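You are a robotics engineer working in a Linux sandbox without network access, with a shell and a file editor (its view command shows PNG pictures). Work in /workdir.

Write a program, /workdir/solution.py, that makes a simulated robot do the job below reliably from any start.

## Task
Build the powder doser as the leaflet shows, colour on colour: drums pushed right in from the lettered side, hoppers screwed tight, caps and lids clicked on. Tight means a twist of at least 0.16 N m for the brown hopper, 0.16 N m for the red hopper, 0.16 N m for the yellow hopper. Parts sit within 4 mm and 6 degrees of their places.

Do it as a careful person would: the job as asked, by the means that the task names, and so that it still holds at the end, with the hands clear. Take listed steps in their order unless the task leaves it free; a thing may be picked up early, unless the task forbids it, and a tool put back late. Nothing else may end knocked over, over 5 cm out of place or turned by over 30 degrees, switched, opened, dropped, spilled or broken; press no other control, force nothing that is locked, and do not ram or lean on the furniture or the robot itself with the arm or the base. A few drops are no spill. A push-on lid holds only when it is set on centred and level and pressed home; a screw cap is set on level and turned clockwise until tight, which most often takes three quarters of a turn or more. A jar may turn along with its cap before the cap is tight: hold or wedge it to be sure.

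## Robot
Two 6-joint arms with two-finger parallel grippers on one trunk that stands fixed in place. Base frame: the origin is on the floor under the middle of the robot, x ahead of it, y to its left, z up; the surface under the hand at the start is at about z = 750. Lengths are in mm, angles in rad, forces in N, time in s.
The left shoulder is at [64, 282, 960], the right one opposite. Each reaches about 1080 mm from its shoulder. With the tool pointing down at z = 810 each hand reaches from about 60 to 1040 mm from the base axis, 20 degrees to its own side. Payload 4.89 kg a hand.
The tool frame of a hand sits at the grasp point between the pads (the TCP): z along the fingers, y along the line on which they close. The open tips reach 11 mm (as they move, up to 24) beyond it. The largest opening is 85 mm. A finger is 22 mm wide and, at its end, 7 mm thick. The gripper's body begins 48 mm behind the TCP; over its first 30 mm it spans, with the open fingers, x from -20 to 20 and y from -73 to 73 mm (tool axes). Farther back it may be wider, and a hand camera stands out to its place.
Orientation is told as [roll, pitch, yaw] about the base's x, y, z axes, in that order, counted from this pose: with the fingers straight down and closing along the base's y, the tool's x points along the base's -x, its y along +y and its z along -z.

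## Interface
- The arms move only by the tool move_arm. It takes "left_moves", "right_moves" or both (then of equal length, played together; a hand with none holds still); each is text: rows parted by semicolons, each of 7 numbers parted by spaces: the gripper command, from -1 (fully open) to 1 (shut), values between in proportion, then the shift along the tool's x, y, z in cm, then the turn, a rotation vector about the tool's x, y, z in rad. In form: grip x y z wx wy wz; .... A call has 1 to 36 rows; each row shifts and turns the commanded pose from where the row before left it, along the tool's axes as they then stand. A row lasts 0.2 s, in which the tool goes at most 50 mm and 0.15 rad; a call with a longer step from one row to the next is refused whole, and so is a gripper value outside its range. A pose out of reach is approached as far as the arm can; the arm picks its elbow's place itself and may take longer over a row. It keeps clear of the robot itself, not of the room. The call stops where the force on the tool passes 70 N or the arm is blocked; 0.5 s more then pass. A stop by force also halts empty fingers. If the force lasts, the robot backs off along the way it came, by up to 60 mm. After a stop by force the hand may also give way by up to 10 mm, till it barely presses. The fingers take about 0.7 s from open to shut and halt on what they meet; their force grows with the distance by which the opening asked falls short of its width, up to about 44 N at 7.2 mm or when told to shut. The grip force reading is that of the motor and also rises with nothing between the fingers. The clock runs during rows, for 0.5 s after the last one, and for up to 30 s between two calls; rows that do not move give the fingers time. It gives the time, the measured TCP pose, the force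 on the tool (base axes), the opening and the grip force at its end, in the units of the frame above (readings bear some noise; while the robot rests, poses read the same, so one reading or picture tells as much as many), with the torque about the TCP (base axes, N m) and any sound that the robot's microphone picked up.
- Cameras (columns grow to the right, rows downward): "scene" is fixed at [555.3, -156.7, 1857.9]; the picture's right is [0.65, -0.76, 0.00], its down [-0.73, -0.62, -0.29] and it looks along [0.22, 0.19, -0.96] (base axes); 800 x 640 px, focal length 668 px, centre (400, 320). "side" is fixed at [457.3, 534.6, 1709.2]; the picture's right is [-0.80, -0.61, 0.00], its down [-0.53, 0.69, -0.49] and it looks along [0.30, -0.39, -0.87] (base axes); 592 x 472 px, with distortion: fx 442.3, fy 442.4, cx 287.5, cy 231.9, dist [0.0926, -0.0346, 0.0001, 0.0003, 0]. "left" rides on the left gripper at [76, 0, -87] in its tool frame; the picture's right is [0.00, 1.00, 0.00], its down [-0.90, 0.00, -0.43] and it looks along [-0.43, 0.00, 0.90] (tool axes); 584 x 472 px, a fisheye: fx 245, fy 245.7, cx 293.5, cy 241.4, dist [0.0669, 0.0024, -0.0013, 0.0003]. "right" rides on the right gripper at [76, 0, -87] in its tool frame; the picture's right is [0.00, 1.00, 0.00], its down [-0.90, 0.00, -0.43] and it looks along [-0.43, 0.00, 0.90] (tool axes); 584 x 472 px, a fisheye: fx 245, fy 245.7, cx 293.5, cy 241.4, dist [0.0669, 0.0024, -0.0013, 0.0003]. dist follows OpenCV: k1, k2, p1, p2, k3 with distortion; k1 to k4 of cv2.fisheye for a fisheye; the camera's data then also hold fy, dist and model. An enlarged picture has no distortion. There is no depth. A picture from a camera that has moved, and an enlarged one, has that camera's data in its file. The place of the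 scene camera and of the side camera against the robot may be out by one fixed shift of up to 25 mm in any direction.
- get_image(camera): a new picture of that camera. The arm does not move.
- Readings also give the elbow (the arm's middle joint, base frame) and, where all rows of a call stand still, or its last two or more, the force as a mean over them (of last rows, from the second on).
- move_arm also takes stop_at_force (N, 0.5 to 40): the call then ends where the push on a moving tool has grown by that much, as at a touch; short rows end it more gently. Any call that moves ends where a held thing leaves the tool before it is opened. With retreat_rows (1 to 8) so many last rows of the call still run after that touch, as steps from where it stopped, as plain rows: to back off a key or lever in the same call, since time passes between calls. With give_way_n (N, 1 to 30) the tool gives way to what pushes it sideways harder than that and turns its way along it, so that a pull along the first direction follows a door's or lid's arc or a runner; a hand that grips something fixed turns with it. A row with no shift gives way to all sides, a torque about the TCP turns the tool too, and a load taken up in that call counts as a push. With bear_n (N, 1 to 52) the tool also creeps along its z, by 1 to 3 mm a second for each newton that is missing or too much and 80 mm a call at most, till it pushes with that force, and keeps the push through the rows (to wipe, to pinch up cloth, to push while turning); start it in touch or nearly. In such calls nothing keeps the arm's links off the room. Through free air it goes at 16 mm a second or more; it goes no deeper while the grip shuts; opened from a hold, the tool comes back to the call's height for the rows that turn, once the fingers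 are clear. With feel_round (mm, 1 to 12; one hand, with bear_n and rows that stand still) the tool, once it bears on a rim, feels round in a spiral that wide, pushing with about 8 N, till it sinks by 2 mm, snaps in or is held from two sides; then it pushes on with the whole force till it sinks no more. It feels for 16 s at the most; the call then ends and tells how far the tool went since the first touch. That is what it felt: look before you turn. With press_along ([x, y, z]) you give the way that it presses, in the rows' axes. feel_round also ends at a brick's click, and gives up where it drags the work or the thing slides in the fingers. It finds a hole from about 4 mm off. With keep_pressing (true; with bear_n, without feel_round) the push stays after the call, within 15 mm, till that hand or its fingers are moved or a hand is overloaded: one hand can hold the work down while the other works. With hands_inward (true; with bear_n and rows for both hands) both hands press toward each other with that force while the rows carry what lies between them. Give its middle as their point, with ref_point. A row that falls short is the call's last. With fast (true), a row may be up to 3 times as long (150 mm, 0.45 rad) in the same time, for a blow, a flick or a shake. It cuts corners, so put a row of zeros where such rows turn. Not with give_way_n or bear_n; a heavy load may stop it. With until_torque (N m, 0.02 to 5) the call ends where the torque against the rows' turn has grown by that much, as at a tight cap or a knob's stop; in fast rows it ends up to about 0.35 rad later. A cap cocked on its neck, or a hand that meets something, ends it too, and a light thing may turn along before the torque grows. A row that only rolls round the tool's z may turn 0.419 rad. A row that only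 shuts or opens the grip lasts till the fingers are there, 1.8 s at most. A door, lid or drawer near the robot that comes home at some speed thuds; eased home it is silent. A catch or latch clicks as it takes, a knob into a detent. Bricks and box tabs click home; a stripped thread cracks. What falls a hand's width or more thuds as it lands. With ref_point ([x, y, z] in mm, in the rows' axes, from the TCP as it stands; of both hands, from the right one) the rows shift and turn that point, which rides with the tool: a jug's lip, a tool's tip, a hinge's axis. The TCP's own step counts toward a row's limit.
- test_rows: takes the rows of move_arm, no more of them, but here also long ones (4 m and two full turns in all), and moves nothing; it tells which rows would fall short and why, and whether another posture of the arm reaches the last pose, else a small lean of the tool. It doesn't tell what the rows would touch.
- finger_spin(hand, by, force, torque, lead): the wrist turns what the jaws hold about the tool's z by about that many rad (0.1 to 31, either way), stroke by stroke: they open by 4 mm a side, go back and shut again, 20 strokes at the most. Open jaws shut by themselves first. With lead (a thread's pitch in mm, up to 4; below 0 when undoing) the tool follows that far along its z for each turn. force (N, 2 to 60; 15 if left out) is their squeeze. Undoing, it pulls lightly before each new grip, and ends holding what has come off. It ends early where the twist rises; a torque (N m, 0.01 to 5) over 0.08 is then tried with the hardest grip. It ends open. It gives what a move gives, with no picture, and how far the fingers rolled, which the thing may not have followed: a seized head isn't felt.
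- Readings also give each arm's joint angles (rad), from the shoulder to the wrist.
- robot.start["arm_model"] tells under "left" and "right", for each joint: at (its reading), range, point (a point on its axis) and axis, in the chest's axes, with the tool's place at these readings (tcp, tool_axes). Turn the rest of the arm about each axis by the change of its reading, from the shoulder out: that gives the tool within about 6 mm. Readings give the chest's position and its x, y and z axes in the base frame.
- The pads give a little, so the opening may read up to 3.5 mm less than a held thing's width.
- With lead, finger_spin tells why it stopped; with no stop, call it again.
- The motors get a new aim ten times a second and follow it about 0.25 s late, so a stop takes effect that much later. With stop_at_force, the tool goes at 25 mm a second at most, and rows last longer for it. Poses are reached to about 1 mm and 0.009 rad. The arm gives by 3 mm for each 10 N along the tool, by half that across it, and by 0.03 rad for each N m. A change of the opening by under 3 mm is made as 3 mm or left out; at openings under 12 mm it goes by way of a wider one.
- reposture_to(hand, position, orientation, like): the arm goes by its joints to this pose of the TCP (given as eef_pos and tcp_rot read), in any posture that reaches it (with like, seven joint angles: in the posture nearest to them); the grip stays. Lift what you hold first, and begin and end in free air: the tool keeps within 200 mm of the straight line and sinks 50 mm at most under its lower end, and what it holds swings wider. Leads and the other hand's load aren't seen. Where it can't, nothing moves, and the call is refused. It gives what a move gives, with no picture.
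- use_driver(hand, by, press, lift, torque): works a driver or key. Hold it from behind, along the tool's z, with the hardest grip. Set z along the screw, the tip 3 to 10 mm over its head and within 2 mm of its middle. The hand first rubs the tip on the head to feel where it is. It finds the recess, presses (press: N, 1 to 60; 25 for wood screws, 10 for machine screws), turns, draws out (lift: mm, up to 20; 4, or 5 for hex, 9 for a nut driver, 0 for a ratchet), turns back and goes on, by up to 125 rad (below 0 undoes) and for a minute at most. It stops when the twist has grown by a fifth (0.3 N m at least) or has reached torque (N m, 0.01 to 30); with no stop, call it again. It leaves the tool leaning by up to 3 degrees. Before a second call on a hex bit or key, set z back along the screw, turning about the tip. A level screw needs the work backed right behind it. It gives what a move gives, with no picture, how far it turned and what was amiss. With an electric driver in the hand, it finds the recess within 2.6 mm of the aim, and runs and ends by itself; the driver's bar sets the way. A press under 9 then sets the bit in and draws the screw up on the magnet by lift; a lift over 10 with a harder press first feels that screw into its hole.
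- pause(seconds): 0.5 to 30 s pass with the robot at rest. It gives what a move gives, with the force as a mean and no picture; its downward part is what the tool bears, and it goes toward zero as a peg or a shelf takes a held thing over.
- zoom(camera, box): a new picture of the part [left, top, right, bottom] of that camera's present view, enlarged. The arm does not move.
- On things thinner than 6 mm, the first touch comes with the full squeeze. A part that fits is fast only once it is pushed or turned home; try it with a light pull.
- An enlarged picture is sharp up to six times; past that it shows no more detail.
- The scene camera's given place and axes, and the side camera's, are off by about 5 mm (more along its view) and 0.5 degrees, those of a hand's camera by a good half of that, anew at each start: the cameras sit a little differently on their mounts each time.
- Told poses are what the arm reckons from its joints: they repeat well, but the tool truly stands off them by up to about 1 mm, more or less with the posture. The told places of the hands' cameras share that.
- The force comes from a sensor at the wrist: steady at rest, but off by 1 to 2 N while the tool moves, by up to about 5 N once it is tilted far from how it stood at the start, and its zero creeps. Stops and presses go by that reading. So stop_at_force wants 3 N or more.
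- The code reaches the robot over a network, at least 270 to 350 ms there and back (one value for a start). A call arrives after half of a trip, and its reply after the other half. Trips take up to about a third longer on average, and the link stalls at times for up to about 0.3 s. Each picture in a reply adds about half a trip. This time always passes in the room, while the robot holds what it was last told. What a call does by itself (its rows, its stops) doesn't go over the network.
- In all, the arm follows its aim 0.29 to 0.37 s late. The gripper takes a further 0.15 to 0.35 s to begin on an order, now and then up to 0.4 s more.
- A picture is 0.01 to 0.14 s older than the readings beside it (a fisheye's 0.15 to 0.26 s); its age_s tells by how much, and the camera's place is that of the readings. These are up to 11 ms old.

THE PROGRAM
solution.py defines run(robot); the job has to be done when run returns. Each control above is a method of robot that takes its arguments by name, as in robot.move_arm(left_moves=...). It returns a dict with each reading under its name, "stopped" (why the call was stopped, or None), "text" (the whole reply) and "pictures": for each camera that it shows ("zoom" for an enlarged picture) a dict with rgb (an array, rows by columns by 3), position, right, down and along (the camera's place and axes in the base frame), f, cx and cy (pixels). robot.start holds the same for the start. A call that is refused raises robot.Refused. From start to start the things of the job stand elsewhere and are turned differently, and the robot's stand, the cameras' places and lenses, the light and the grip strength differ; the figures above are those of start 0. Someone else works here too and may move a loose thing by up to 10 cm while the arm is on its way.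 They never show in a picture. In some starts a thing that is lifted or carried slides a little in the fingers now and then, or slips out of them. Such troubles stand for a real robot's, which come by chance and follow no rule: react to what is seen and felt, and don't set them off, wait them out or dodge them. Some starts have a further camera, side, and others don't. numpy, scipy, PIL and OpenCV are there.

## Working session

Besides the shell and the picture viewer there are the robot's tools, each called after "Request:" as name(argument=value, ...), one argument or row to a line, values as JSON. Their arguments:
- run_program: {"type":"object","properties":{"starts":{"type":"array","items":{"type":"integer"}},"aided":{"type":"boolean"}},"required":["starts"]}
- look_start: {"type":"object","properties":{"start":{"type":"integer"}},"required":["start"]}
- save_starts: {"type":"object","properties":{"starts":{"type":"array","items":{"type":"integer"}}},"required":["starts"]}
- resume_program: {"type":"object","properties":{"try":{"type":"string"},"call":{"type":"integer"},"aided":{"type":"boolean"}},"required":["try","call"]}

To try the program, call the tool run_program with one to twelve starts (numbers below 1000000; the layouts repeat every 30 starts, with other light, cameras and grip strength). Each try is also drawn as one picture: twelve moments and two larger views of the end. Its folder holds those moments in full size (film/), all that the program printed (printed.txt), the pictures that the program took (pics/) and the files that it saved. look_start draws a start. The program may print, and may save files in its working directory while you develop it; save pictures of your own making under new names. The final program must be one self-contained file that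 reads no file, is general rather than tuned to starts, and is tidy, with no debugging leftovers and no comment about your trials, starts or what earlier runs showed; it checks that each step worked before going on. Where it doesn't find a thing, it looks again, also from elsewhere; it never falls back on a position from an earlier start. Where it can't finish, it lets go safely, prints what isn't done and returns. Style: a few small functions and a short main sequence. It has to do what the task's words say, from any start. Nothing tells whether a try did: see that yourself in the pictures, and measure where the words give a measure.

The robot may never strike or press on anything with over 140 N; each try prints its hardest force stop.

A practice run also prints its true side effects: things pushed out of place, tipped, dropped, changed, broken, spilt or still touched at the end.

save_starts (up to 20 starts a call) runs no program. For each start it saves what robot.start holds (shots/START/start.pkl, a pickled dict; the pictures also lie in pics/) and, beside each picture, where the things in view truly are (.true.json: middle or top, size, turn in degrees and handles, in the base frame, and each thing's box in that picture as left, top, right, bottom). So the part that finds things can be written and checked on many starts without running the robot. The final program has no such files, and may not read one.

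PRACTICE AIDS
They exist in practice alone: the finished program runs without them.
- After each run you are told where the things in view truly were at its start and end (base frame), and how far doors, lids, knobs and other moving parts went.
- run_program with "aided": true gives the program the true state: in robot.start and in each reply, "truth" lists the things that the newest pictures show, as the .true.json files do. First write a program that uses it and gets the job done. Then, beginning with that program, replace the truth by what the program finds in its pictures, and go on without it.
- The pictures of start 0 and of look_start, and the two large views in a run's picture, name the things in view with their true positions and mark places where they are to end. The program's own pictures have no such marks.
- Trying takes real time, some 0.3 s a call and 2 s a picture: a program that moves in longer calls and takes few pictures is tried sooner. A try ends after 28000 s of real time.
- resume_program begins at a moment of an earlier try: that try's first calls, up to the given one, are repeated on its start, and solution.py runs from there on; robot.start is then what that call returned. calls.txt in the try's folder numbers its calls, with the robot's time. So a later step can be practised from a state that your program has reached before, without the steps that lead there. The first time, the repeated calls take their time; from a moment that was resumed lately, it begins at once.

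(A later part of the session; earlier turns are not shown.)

```bash
cd /workdir && cut -c1-150 runs/027_start13/log.txt | awk '/STEP advance red hopper/{f=1} f' | grep -v "cost\|refit.*True\|unsettled" | head -90
```

```text
  2352 c1098 p344 STEP advance red hopper 0.0 wall 3226 cpu 185
  2362 c1102 p346   examine red hopper r0.24 n2 [ 865.  -346.8  758.6] [-0.4  0.  -6. ] moved 0.7 
  2380 c1110 p350   sight hopper red 0.21@[ 865 -346  797] 0.07@[ 865 -347  824] 0.06@[ 837 -348  786] 0.05@[ 879 -364  783]
  2391 c1114 p352   examine red hopper r0.20 n2 [ 865.6 -346.3  758.1] [-0.2 -0.  -5.9] moved 0.9 
  2487 c1181 p384   sight hopper red 0.21@[ 865 -347  797] 0.18@[748 373 769] 0.13@[795  73 776] 0.13@[789  90 797] 0.12@[770  28 830]
  2501 c1185 p386   examine red hopper r0.23 n2 [ 865.3 -346.7  758.1] [-0.3 -0.   3.1] moved 0.7 
  2513 c1190 p387   clasp right red hopper gap 56.4/56.4 lean 0.26 [ 861.8 -346.   831.3] F [-0.9 -0.5  1.3]
  2515 c1192 p388   in hand red hopper r0.34 slid [-0.1 -0.2 -0.9] [-0.1 -1.   0. ] 
  2520 c1194 p389   in hand red hopper r0.46 slid [ 1.2  0.  -1. ] [-0.1  0.   0. ] 
  2522 c1196 p390   in hand red hopper r0.43 slid [-0.1  0.  -0.3] [-0.  0.  0.] 
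  2528 c1199 p390   feel join True short [-0.3 -0.2  4.8] F [-1.1 -0.9  2.1] lean 0.24 [6.83 0.45 0.13]
  2546 c1206 p392   examine red hopper r0.30 n2 [756.5  55.1 890.9] [-0.4  0.8 28.5] moved 1.7 
  2546 c1206 p392   seat red hopper out/aside/angle [5.31 0.69 0.91] fast False
  2564 c1212 p393   clasp right bridge gap 56.0/56.0 lean 0.40 [752.1 -96.6 857.5] F [-0.6 -2.1 -0.2]
  2602 c1217 p394      finger_spin {'hand': 'left', 'by': 7, 'force': 30, 'torque': 0.3, 'lead': 3} None fingers rolled: 6.999 | strokes: 4
  2629 c1218 p394      finger_spin {'hand': 'left', 'by': 7, 'force': 30, 'torque': 0.3, 'lead': 3} the twist at the wrist rose to the torque asked fo
  2633 c1220 p394   did screw left red hopper True [0.   1.32 0.02]
  2647 c1227 p396   examine red hopper r0.31 n2 [756.4  55.4 886. ] [ 0.1  0.4 27.7] moved 1.3 
  2647 c1227 p396   seat red hopper out/aside/angle [0.18 0.36 0.46] fast True
  2647 c1227 p396 STEP advance brown hopper 85.0 wall 3722 cpu 205
  2657 c1231 p398   examine brown hopper r0.34 n2 [775.2 448.2 787. ] [89.3 -0.  91.9] moved 3.2 true-err [-0.1 -0.5 -0.5]
  2676 c1239 p402   sight hopper brown 0.34@[813 449 788] 0.09@[826 469 783] 0.08@[748 447 788] 0.08@[825 436 776]
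  2688 c1243 p404   examine brown hopper r0.39 n2 [774.8 447.4 788.1] [90.1 -0.  92.7] moved 0.5 true-err [-0.5 -0.8 -0. ]
  2702 c1249 p405   clasp left brown hopper gap 55.6/56.4 lean 0.00 [837.4 449.9 799. ] F [-0.9  0.2  1.5]
  2704 c1251 p406   in hand brown hopper r0.27 slid [0.3 0.3 0.8] [ 0.   1.1 -0. ] true-err [-0.   0.2  0.5]
  2704 c1251 p406   set down brown hopper 0
  2715 c1255 p406   feel set_down True short [-0.2  0.  12.1] F [-0.7  0.1  1.8] lean 0.02 
  2725 c1261 p408   examine brown hopper r0.35 n2 [458.8 115.5 778.9] [90.4 -0.1 73.9] moved 2.0 true-err [-1.  -0.2  0.7]
  2746 c1269 p412   sight hopper brown 0.29@[496 105 779] 0.06@[509  87 788] 0.06@[511  83 768]
  2758 c1273 p414   examine brown hopper r0.35 n2 [459.  115.6 779.2] [ -90.3    0.2 -106. ] moved 0.4 true-err [-0.8 -0.1  1. ]
  2772 c1278 p415   clasp left brown hopper gap 56.4/56.4 lean 0.82 [524.8  94.7 785.5] F [-0.1 -1.1  3.2]
  2774 c1280 p416   in hand brown hopper r0.41 slid [-0.6  0.   0.7] [ 0.1 -1.3 -0.1] true-err [-0.3  0.1 -0.3]
  2780 c1282 p417   in hand brown hopper r0.49 slid [-0.1 -0.4  1.2] [ 0.1 -0.  -0.1] true-err [ 1.5 -0.6 -1.3]
  2782 c1284 p418   in hand brown hopper r0.51 slid [-0.4  0.4 -0.1] [-0.   0.1  0. ] true-err [ 0.4 -0.4 -1.6]
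  2789 c1287 p418   feel join True short [ 0.3 -0.3  2.1] F [-3.2  1.8  2.2] lean 0.77 [4.17 0.45 0.28]
  2800 c1293 p420   examine brown hopper r0.31 n2 [759.4 140.7 890.3] [  -0.3   -0.2 -140.6] moved 5.3 true-err [ 0.6 -0.4 -0.9]
  2800 c1293 p420   seat brown hopper out/aside/angle [4.84 0.39 0.39] fast False
  2817 c1299 p421   clasp right bridge gap 56.0/56.0 lean 0.40 [752.2 -97.5 858.6] F [-0.8 -2.3 -0.3]
  2856 c1305 p422      finger_spin {'hand': 'left', 'by': 7, 'force': 30, 'torque': 0.3, 'lead': 3} None fingers rolled: 6.999 | strokes: 4
  2883 c1306 p422      finger_spin {'hand': 'left', 'by': 7, 'force': 30, 'torque': 0.3, 'lead': 3} the twist at the wrist rose to the torque asked fo
  2886 c1308 p422   did screw left brown hopper True [-0.    0.32  0.01]
  2901 c1315 p424   examine brown hopper r0.31 n2 [759.7 140.6 885.6] [   0.1   -0.1 -139.8] moved 0.8 true-err [ 0.8 -0.3 -0.7]
  2901 c1315 p424   seat brown hopper out/aside/angle [-0.19  0.05  0.17] fast True
  2901 c1315 p424 STEP advance yellow hopper -85.0 wall 4153 cpu 222
  2914 c1320 p426   examine yellow hopper r0.33 n2 [ 769.6 -347.1  759.9] [-0.4  0.5 -6.2] moved 1.4 
  2930 c1328 p430   sight hopper yellow 0.29@[ 770 -346  797] 0.10@[ 645 -388  764] 0.10@[ 763 -347  764] 0.07@[ 765 -355  810]
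  2947 c1332 p432   examine yellow hopper r0.34 n2 [ 770.1 -346.8  758.4] [-0.   0.1 -0. ] moved 0.9 
  2960 c1337 p433   clasp right yellow hopper gap 55.6/56.4 lean 0.01 [ 770.8 -346.6  831.5] F [-0.4 -0.8  0.4]
  2962 c1339 p434   in hand yellow hopper r0.38 slid [ 2.   0.2 -2.5] [-0.  -0.5  0. ] 
  2966 c1341 p435   in hand yellow hopper r0.37 slid [-0.1 -0.8  4.5] [ 0.  -0.4  0. ] 
  2968 c1343 p436   in hand yellow hopper r0.36 slid [0.2 0.  0. ] [0.  0.1 0. ] 
  2973 c1346 p436   feel join True short [-0.1 -0.2  5.3] F [-0.9 -0.9  1.2] lean 0.01 [7.25 0.13 0.2 ]
  2983 c1352 p438   examine yellow hopper r0.32 n2 [755.  -30.2 888.8] [-0.3 -0.  25. ] moved 5.3 
  2983 c1352 p438   seat yellow hopper out/aside/angle [3.02 0.86 0.25] fast False
  3000 c1358 p439   clasp left bridge gap 56.0/56.0 lean 0.40 [761.7 208.  858.4] F [-3.8  1.7  1.7]
  3038 c1363 p440      finger_spin {'hand': 'right', 'by': 7, 'force': 30, 'torque': 0.3, 'lead': 3} None fingers rolled: 6.999 | strokes: 4
  3065 c1364 p440      finger_spin {'hand': 'right', 'by': 7, 'force': 30, 'torque': 0.3, 'lead': 3} the twist at the wrist rose to the torque asked f
  3068 c1366 p440   did screw right yellow hopper True [0.   0.55 0.  ]
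  3082 c1373 p442   refit yellow housing False r0.29/0.50 moved [-1.7 -0.1 -0. ] 1.2 true-err [ 1.5 -0.9  0.4]
  3082 c1373 p442   examine yellow hopper r0.27 n2 [752.6 -29.8 885.5] [ 0.2  0.1 28. ] moved 5.3 
  3082 c1373 p442   seat yellow hopper out/aside/angle [-0.44  2.48  0.13] fast True
  3082 c1373 p442 STEP advance red lid 0.0 wall 4507 cpu 234
  3096 c1378 p444   examine red lid r0.59 n2 [747.2 371.1 765.5] [-0.3 -0.3 -7.6] moved 1.1 
  3108 c1383 p445   clasp left red lid gap 18.1/18.0 lean 0.00 [746.7 371.  797.4] F [-1.   1.1  1.9]
  3110 c1385 p446   in hand red lid r0.46 slid [-0.4 -0.1 -1.3] [-0.  0. -0.] 
  3115 c1387 p447   in hand red lid r0.50 slid [0.2 0.2 0.1] [-0. -0. -0.] 
  3117 c1389 p448   in hand red lid r0.50 slid [ 0.2  0.  -0.5] [ 0.   0.1 -0. ] 
  3123 c1392 p448   feel join True short [ 0.3 -1.   3.6] F [-0.3  0.8  2.6] lean 0.00 [1.99 0.95 0.23]
  3133 c1398 p450   examine red lid r0.60 n2 [756.6  54.5 964.9] [ -0.3  -0.3 -32.3] moved 1.1 
  3133 c1398 p450   seat red lid out/aside/angle [0.92 1.07 0.44] fast False
  3145 c1404 p451   feel press True short [ 0.  -0.2  5.9] F [-0.6  1.7  1.8] lean 0.00 
  3147 c1405 p451      move_arm {'bear_n': 28} None heard: snap
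  3149 c1406 p451   did press left red lid True [1.07 0.99 0.01]
  3156 c1410 p453   examine red lid r0.62 n2 [756.6  54.9 964. ] [ -0.3  -0.3 -32.3] moved 1.0 
  3156 c1410 p453   seat red lid out/aside/angle [0.19 0.58 0.41] fast True
  3156 c1410 p453 STEP advance brown lid 85.0 wall 4607 cpu 236
  3166 c1414 p455   examine brown lid r0.58 n2 [629.1 435.7 765.6] [ 0.1 -0.3  3.9] moved 1.3 
  3177 c1419 p456   clasp left brown lid gap 18.1/18.0 lean 0.01 [628.5 435.4 797.5] F [-0.8  0.5  1.4]
  3179 c1421 p457   in hand brown lid r0.48 slid [ 0.1 -0.4 -1.1] [-0.   0.4  0. ] 
  3183 c1423 p458   in hand brown lid r0.47 slid [-0.1 -0.  -0.3] [ 0.   0.1 -0. ] 
  3185 c1425 p459   in hand brown lid r0.49 slid [-0.3 -0.   0.3] [-0. -0.  0.] 
  3190 c1427 p459   feel join False short [-0.1  0.2  3.4] F [-1.1  0.5  4.8] lean 0.01 [1.78 0.11 0.41]
  3200 c1433 p461   examine brown lid r0.65 n2 [759.  140.3 965. ] [  0.   -0.2 -19.5] moved 0.7 
  3200 c1433 p461   seat brown lid out/aside/angle [1.36 0.57 0.24] fast False
  3212 c1439 p462   feel press True short [-0.3 -0.4  5.8] F [-0.9  1.1  1.6] lean 0.01 
  3214 c1440 p462      move_arm {'bear_n': 28} None heard: snap
  3216 c1441 p462   did press left brown lid True [1.5  0.58 0.  ]
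  3223 c1445 p464   examine brown lid r0.64 n2 [759.4 140.2 963.8] [  0.1  -0.2 -19.5] moved 1.0 
  3223 c1445 p464   seat brown lid out/aside/angle [0.53 0.61 0.27] fast True
  3223 c1445 p464 STEP advance yellow lid -85.0 wall 4696 cpu 238
```

```bash
cd /workdir && cut -c1-150 runs/027_start14/log.txt | awk '/STEP advance bridge/{f=1} /STEP advance cap/{exit} f' | grep -v "cost plan\|unsettled" | head -48; echo; for s in 9 13; do cut -c1-150 runs/027_start$s/log.txt | grep -B7 -A1 "MISHAP.*cap\|MISHAP something slipped"; echo; done
```

```text
   517 c241 p93 STEP advance bridge 0 wall 755 cpu 99
   532 c246 p95   examine bridge r0.64 n2 [819.5  45.1 749.1] [ 0.1 -1.   3. ] moved 1.1 true-err [ 0.4  1.1 -0.9]
   539 c248 p96   refit bridge True r0.53/0.64 moved [-0.6  0.2  0.4] 0.1 true-err [-0.2  1.2 -0.5]
   546 c251 p96   clasp left bridge gap 56.0/56.0 lean 0.02 [818.6  45.2 775.5] F [-1.2  1.   0.7]
   548 c253 p97   in hand bridge r0.57 slid [ 0.2 -0.3 -0.2] [ 0.  -0.2  0.1] true-err [-0.4  1.6 -0.3]
   548 c253 p97   cost join 0.1
   552 c254 p97      move_arm {} stopped in row 7 (left hand): the held thing left the tool; the commanded pose is now the measured one 
   552 c254 p97 MISHAP the bridge slipped out of the fingers
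   563 c260 p99   examine bridge r0.15 n2 [648.4  51.1 896.1] [-0.4 -1.1 -0.6] moved 3.9 true-err [-134.7   -1.8  138.1]
   583 c268 p103   sight bridge beech 0.30@[782  54 758] 0.28@[782  72 758] 0.27@[783 139 755] 0.25@[789 -33 756]
   594 c272 p105   examine bridge r0.38 n2 [782.6  53.3 751.3] [-0.1 -1.1  2.5] moved 2.7 true-err [-0.5  0.3 -6.7]
   603 c276 p107   examine bridge r0.34 n2 [783.7  72.7 748.9] [ 0.5 -3.8  2.7] moved 7.3 true-err [ 0.2 19.6 -9.1]
   608 c278 p108   refit bridge True r0.31/0.38 moved [0.5 0.4 0.5] 0.1 true-err [-0.   0.7 -6.1]
   614 c281 p108   feel reach_for True short [ 0.6 -0.9  5.1] F [0.5 0.5 0.8] lean 0.02 
   614 c281 p108 MISHAP the fingers met something on their way to the bridge
   626 c287 p110   examine bridge r0.41 n2 [786.3  53.6 745.4] [ 0.  -4.4  2.6] moved 7.2 true-err [  2.6   0.6 -12.7]
   626 c287 p110 MISHAP there is no safe way to get at it
   638 c293 p112   examine bridge r0.42 n2 [785.8  53.4 745.9] [-0.  -3.4  2.6] moved 1.8 true-err [  2.3   0.4 -12.2]
   638 c293 p112 MISHAP there is no safe way to get at it
   649 c299 p114   examine bridge r0.41 n2 [784.5  54.1 749. ] [-0.1 -3.4  2.5] moved 3.5 true-err [ 1.   1.1 -9. ]
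   649 c299 p114 MISHAP there is no safe way to get at it
   661 c305 p116   examine bridge r0.38 n2 [782.6  55.2 751. ] [-0.  -0.9  2.5] moved 4.5 true-err [-0.5  2.2 -7. ]
   681 c313 p120   sight bridge beech 0.38@[784  54 769] 0.33@[784  76 769] 0.28@[787  -6 756] 0.27@[782 142 771]
   690 c317 p122   examine bridge r0.64 n2 [781.   53.7 758. ] [-0.  17.6  2.6] moved 12.3 true-err [ 0.4  0.8 -0.4]
   697 c319 p123   refit bridge True r0.70/0.64 moved [ 0.3 -0.3  0.1] 0.0 true-err [ 0.7  0.5 -0.3]
   705 c322 p123   clasp left bridge gap 56.0/56.0 lean 0.31 [789.4  53.9 782.4] F [ 1.4 -0.1  0.8]
   707 c324 p124   in hand bridge r0.62 slid [ 0.1  0.1 -0.9] [ 0.  -0.  -0.1] true-err [-0.2  0.7 -0.6]
   707 c324 p124   cost join 0.1
   710 c326 p125   in hand bridge r0.56 slid [ 0.  -0.1  0.4] [ 0.1 -0.1 -0. ] true-err [ 0.   0.9 -0.1]
   710 c326 p125   refit plinth True r0.62/0.57 moved [-0.5  0.2 -0.1] 0.1 true-err [-0.9  1.1 -0.4]
   713 c328 p126   in hand bridge r0.56 slid [0.  0.1 0.1] [ 0.   0.2 -0. ] true-err [ 0.4  0.2 -0.9]
   713 c328 p126   refit plinth True r0.62/0.57 moved [ 0.   0.  -0.1] 0.0 true-err [-0.9  1.1 -0.5]
   723 c331 p126   feel join True short [-0.   0.2  3. ] F [0.4 0.9 0.1] lean 0.01 [-0.01  0.15  0.4 ]

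   650 c309 p115   refit bridge True r0.64/0.57 moved [ 0.3  0.  -0.2] 0.0 true-err [ 0.3 -0.9  1.3]
   650 c309 p115   examine cap r0.51 n2 [745.9 193.1 853.7] [  0.1  -0.5 -44.7] moved 1.1 true-err [ 0.8 -0.8  1.2]
   650 c309 p115   seat cap out/aside/angle [-0.01  0.61  0.5 ] fast True
   650 c309 p115 STEP advance cap -145.0 wall 870 cpu 103
   665 c314 p117   examine cap r0.60 n2 [ 899.8 -260.5  761.4] [90.1  0.  81.7] moved 2.5 true-err [ 0.2 -0.7  0.4]
   665 c314 p117   cost plan 5.8
   669 c316 p118   refit cap True r0.68/0.60 moved [0.1 0.1 0. ] 0.1 true-err [ 0.4 -0.6  0.4]
   676 c319 p118 MISHAP the fingers missed the cap
   679 c321 p118      move_arm {} stopped in row 4 (right hand): the held thing left the tool; the commanded pose is now the measured one 

   601 c295 p107   examine cap r0.55 n2 [760.4 200.2 852.1] [ -0.1  -0.2 -16.5] moved 1.3 true-err [ 0.4  0.2 -0.4]
   601 c295 p107   seat cap out/aside/angle [-0.25  0.77  0.16] fast True
   601 c295 p107 STEP advance cap -145.0 wall 825 cpu 98
   615 c300 p109   examine cap r0.48 n2 [ 895.6 -193.6  759.1] [-0.1 -0.1 26.1] moved 15.2 true-err [ 0.6 -0.6 -0.4]
   615 c300 p109   cost plan 0.6
   620 c302 p110   refit cap True r0.46/0.48 moved [-0.1  0.1  0. ] 0.0 true-err [ 0.6 -0.5 -0.4]
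   626 c305 p110   feel reach_for True short [-0.  -0.2  3.5] F [ 0.2 -0.1  0.7] lean 0.00 
   626 c305 p110 MISHAP the fingers met something on their way to the cap
   636 c311 p112   examine cap r0.51 n2 [ 895.5 -193.7  758.9] [ 0.1 -0.  26.1] moved 0.4 true-err [ 0.5 -0.7 -0.6]
```

```bash
cd /workdir && for s in 13 9 0; do cut -c1-140 runs/027_start$s/log.txt | awk '/STEP advance drum/{f=1} f' | grep "feel join\|feel poke\|did p[io]\|seat drum\|STEP advance drum\|feel reach\|held up" | sed "s/^/$s /"; done; echo; grep -h "feel join\|wriggle" runs/027_start*/log.txt | awk '{print $4}' | sort | uniq -c; for s in 14 9 12 0 2 13; do cut -c1-140 runs/027_start$s/log.txt | grep -B2 "wriggle" | grep "wriggle\|feel join" | awk -v s=$s '/feel/{f=$0} /wriggle/{sub(/.*lean/,"",f); print s, $1, f, "->", $5,$6,$7,$8,$9}'; done
```

```text
13    999 c461 p162 STEP advance drum 0.0 wall 1279 cpu 123
13   1443 c669 p226   feel join True short [-24.    1.3   0.2] F [-0.2  0.1  1. ] lean 0.01 [35.03  0.49  0.08]
13   1449 c673 p226   feel join True short [-23.6   0.7   0.4] F [-0.7  0.7  1.6] lean 0.00 [34.52  1.45  0.44]
13   1454 c677 p226   feel join True short [-24.7   1.4   0.1] F [-1.4  1.7  2.3] lean 0.01 [35.82  0.93  0.26]
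13   1464 c685 p228   feel join True short [-23.3   1.3   0.4] F [-0.1  1.3  1.5] lean 0.01 [34.27  0.97  0.3 ]
13   1470 c689 p228   feel join True short [-22.5   0.7   0.1] F [-1.2  1.2  0.7] lean 0.02 [33.66  1.51  0.59]
13   1476 c693 p228   feel join True short [-24.5   1.2   0.6] F [-1.1  1.1  1.7] lean 0.01 [35.47  1.08  0.32]
13   1488 c700 p230   feel join False short [-1.1 -0.1 -0.3] F [-0.9  0.8  0.1] lean 0.01 [11.96  2.56  0.41]
13   1492 c702 p230 STEP advance drum 85.0 wall 2008 cpu 147
13   1996 c940 p302   feel join False short [-1.6  0.6  0.9] F [-2.5 -0.6  1.8] lean 0.57 [12.59  1.04  0.16]
13   1999 c942 p302 STEP advance drum -85.0 wall 2670 cpu 168
13   2251 c1050 p336   feel join True short [-21.4   1.1   0. ] F [-0.6  0.4  0. ] lean 0.09 [32.56  0.62  0.32]
13   2258 c1054 p336   feel join True short [-9.5 -0.2 -0.4] F [-0.6 -0.2 -0.1] lean 0.08 [20.43  1.14  0.18]
13   2265 c1058 p336   feel join True short [-21.7   1.2   0.5] F [-0.5  1.1 -0.1] lean 0.09 [32.83  0.91  0.31]
13   2277 c1065 p338   feel join False short [ 0.2 -0.  -0.6] F [-1.1 -0.1 -0.3] lean 0.09 [10.86  0.68  0.3 ]
13   2298 c1074 p340   seat drum out/aside/angle [11.46  0.75  3.19] fast False
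13   2337 c1091 p342   did pinch right drum True [-0.1   0.75  0.06]
13   2352 c1098 p344   seat drum out/aside/angle [0.08 0.28 0.54] fast True
13   2528 c1199 p390   feel join True short [-0.3 -0.2  4.8] F [-1.1 -0.9  2.1] lean 0.24 [6.83 0.45 0.13]
13   2789 c1287 p418   feel join True short [ 0.3 -0.3  2.1] F [-3.2  1.8  2.2] lean 0.77 [4.17 0.45 0.28]
13   2973 c1346 p436   feel join True short [-0.1 -0.2  5.3] F [-0.9 -0.9  1.2] lean 0.01 [7.25 0.13 0.2 ]
13   3123 c1392 p448   feel join True short [ 0.3 -1.   3.6] F [-0.3  0.8  2.6] lean 0.00 [1.99 0.95 0.23]
13   3190 c1427 p459   feel join False short [-0.1  0.2  3.4] F [-1.1  0.5  4.8] lean 0.01 [1.78 0.11 0.41]
13   3264 c1465 p470   feel join True short [ 0.4 -0.2  3.6] F [-0.6 -0.7  1.5] lean 0.01 [1.96 0.4  0.13]
13   3296 c1483 p475 STEP advance drum 0.0 wall 4793 cpu 241
13   3322 c1490 p478   seat drum out/aside/angle [12.87  0.27  3.46] fast False
13   3352 c1501 p480   feel poke False short [-0.8 -0.3  0.4] F [-3.3  3.   1.8] lean 0.80 
13   3355 c1503 p480   did poke left drum True [-0.    0.27  0.06]
13   3373 c1510 p482   seat drum out/aside/angle [1.99 0.4  0.86] fast True
13   3373 c1510 p482 STEP advance drum 85.0 wall 4901 cpu 243
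13   3384 c1514 p484   seat drum out/aside/angle [12.71  0.51  3.68] fast False
13   3413 c1526 p486   feel poke False short [-1.2 -0.7  1. ] F [-6.   2.2  1.6] lean 0.80 
13   3417 c1528 p486   did poke left drum True [0.   0.51 0.06]
13   3431 c1535 p488   seat drum out/aside/angle [-0.26  0.47  0.53] fast True
13   3431 c1535 p488 STEP advance drum -85.0 wall 5014 cpu 244
13   3446 c1540 p490   seat drum out/aside/angle [0.72 1.01 1.23] fast True
9   1208 c543 p189 STEP advance drum 0.0 wall 1436 cpu 137
9   1263 c566 p196   feel join False short [ 1.2 -0.   0.7] F [-1.   1.1 -0.4] lean 0.23 [9.85 0.71 0.09]
9   1285 c575 p198   seat drum out/aside/angle [11.61  0.28  2.75] fast False
9   1324 c591 p200   did pinch left drum True [-0.3   0.28  0.05]
9   1339 c598 p202   seat drum out/aside/angle [-0.11  0.19  0.31] fast True
9   1339 c598 p202 STEP advance drum 85.0 wall 1671 cpu 141
9   1489 c664 p225   feel join False short [ 0.5 -0.2  1.9] F [-1.2  0.7  4.8] lean 0.00 [-1.08  0.59  0.3 ]
9   1727 c777 p260   feel join True short [-22.1   0.3  -0.1] F [-0.3 -0.4  0.7] lean 0.01 [33.07  0.28  0.07]
9   1734 c781 p260   feel join True short [-22.3   0.    0.3] F [-1.  -1.4  1. ] lean 0.01 [33.28  1.48  0.05]
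9   1740 c785 p260   feel join True short [-21.7   0.2   0.1] F [-0.8 -0.1  1.1] lean 0.01 [32.67  1.48  0.08]
9   1842 c833 p276 STEP advance drum 0.0 wall 2404 cpu 168
9   1871 c847 p279   seat drum out/aside/angle [-0.12  0.14  0.27] fast True
0   1181 c541 p183 STEP advance drum 0.0 wall 1345 cpu 131
0   1376 c623 p209   feel join False short [-1.  -0.1 -0.2] F [-0.8  1.   1. ] lean 0.57 [11.9   0.35  0.45]
0   1396 c632 p211   seat drum out/aside/angle [14.23  0.39  3.79] fast False
0   1438 c649 p213   did pinch left drum True [-0.2   0.39  0.07]
0   1454 c656 p215   seat drum out/aside/angle [0.07 0.15 0.29] fast True
0   1454 c656 p215 STEP advance drum 85.0 wall 1718 cpu 144
0   1868 c851 p278 STEP advance drum 0.0 wall 2269 cpu 163
0   1897 c865 p281   seat drum out/aside/angle [0.46 0.23 0.57] fast True

    103 feel
     18 wriggle
14 444  0.01 [9.39 0.33 0.42] -> [1.4 1.17 0.45]  
14 507  0.03 [9.57 0.39 0.18] -> [2.06 0.34 0.75]  
14 765  0.00 [6.66 0.37 0.24] -> [1.46 0.77 0.09]  
14 1027  0.79 [13.98  0.46  0.38] -> [-0.91 2.49 0.28]  
9 770  0.78 [6.8  0.29 0.19] -> [1.39 0.66 1.21]  
9 865  0.27 [13.22  0.36  0.24] -> [-1.35 1.75 0.38]  
12 236  0.03 [3.91 0.13 0.06] -> [3.99 3.72 1.1 ] 
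12 255  0.03 [12.91  1.53  0.06] -> [3.03 2.61 0.97]  
12 264  0.03 [10.41  1.8   0.3 ] -> [2.73 1.32 0.87]  
12 522  0.28 [10.92  0.57  0.37] -> [1.86 0.22 0.86]  
12 632  0.00 [7.06 0.23 0.1 ] -> [1.46 0.06 0.32]  
0 636  0.28 [11.73  0.29  0.17] -> [2.91 2.1 0.6 ] 
2 670  0.29 [10.79  0.11  0.24] -> [1.72 0.66 1.02]  
2 739  0.29 [7.51 0.48 0.17] -> [-0.28 0.6 0.18]  
2 1109  0.01 [12.46  0.26  0.38] -> [-1.74 1.86 1.66]  
2 1303  0.53 [13.75  0.57  0.21] -> [-1.7 1.75 0.73]  
13 424  0.02 [10.12  0.39  0.17] -> [1.82 0.7 0.31]  
13 974  0.01 [12.15  0.9   0.26] -> [-1.44 0.29 0.76]  
```

```bash
cd /workdir; wc -l dev/src/*
```

```text
   90 dev/src/10_geom.py
  175 dev/src/20_solids.py
  195 dev/src/25_parts.py
  205 dev/src/30_arm.py
  359 dev/src/40_vision.py
   43 dev/src/45_stereo.py
   74 dev/src/50_map.py
  273 dev/src/55_bench.py
  202 dev/src/60_handling.py
  126 dev/src/65_finish.py
   81 dev/src/70_task.py
   64 dev/src/90_dev.py
 1887 total
```

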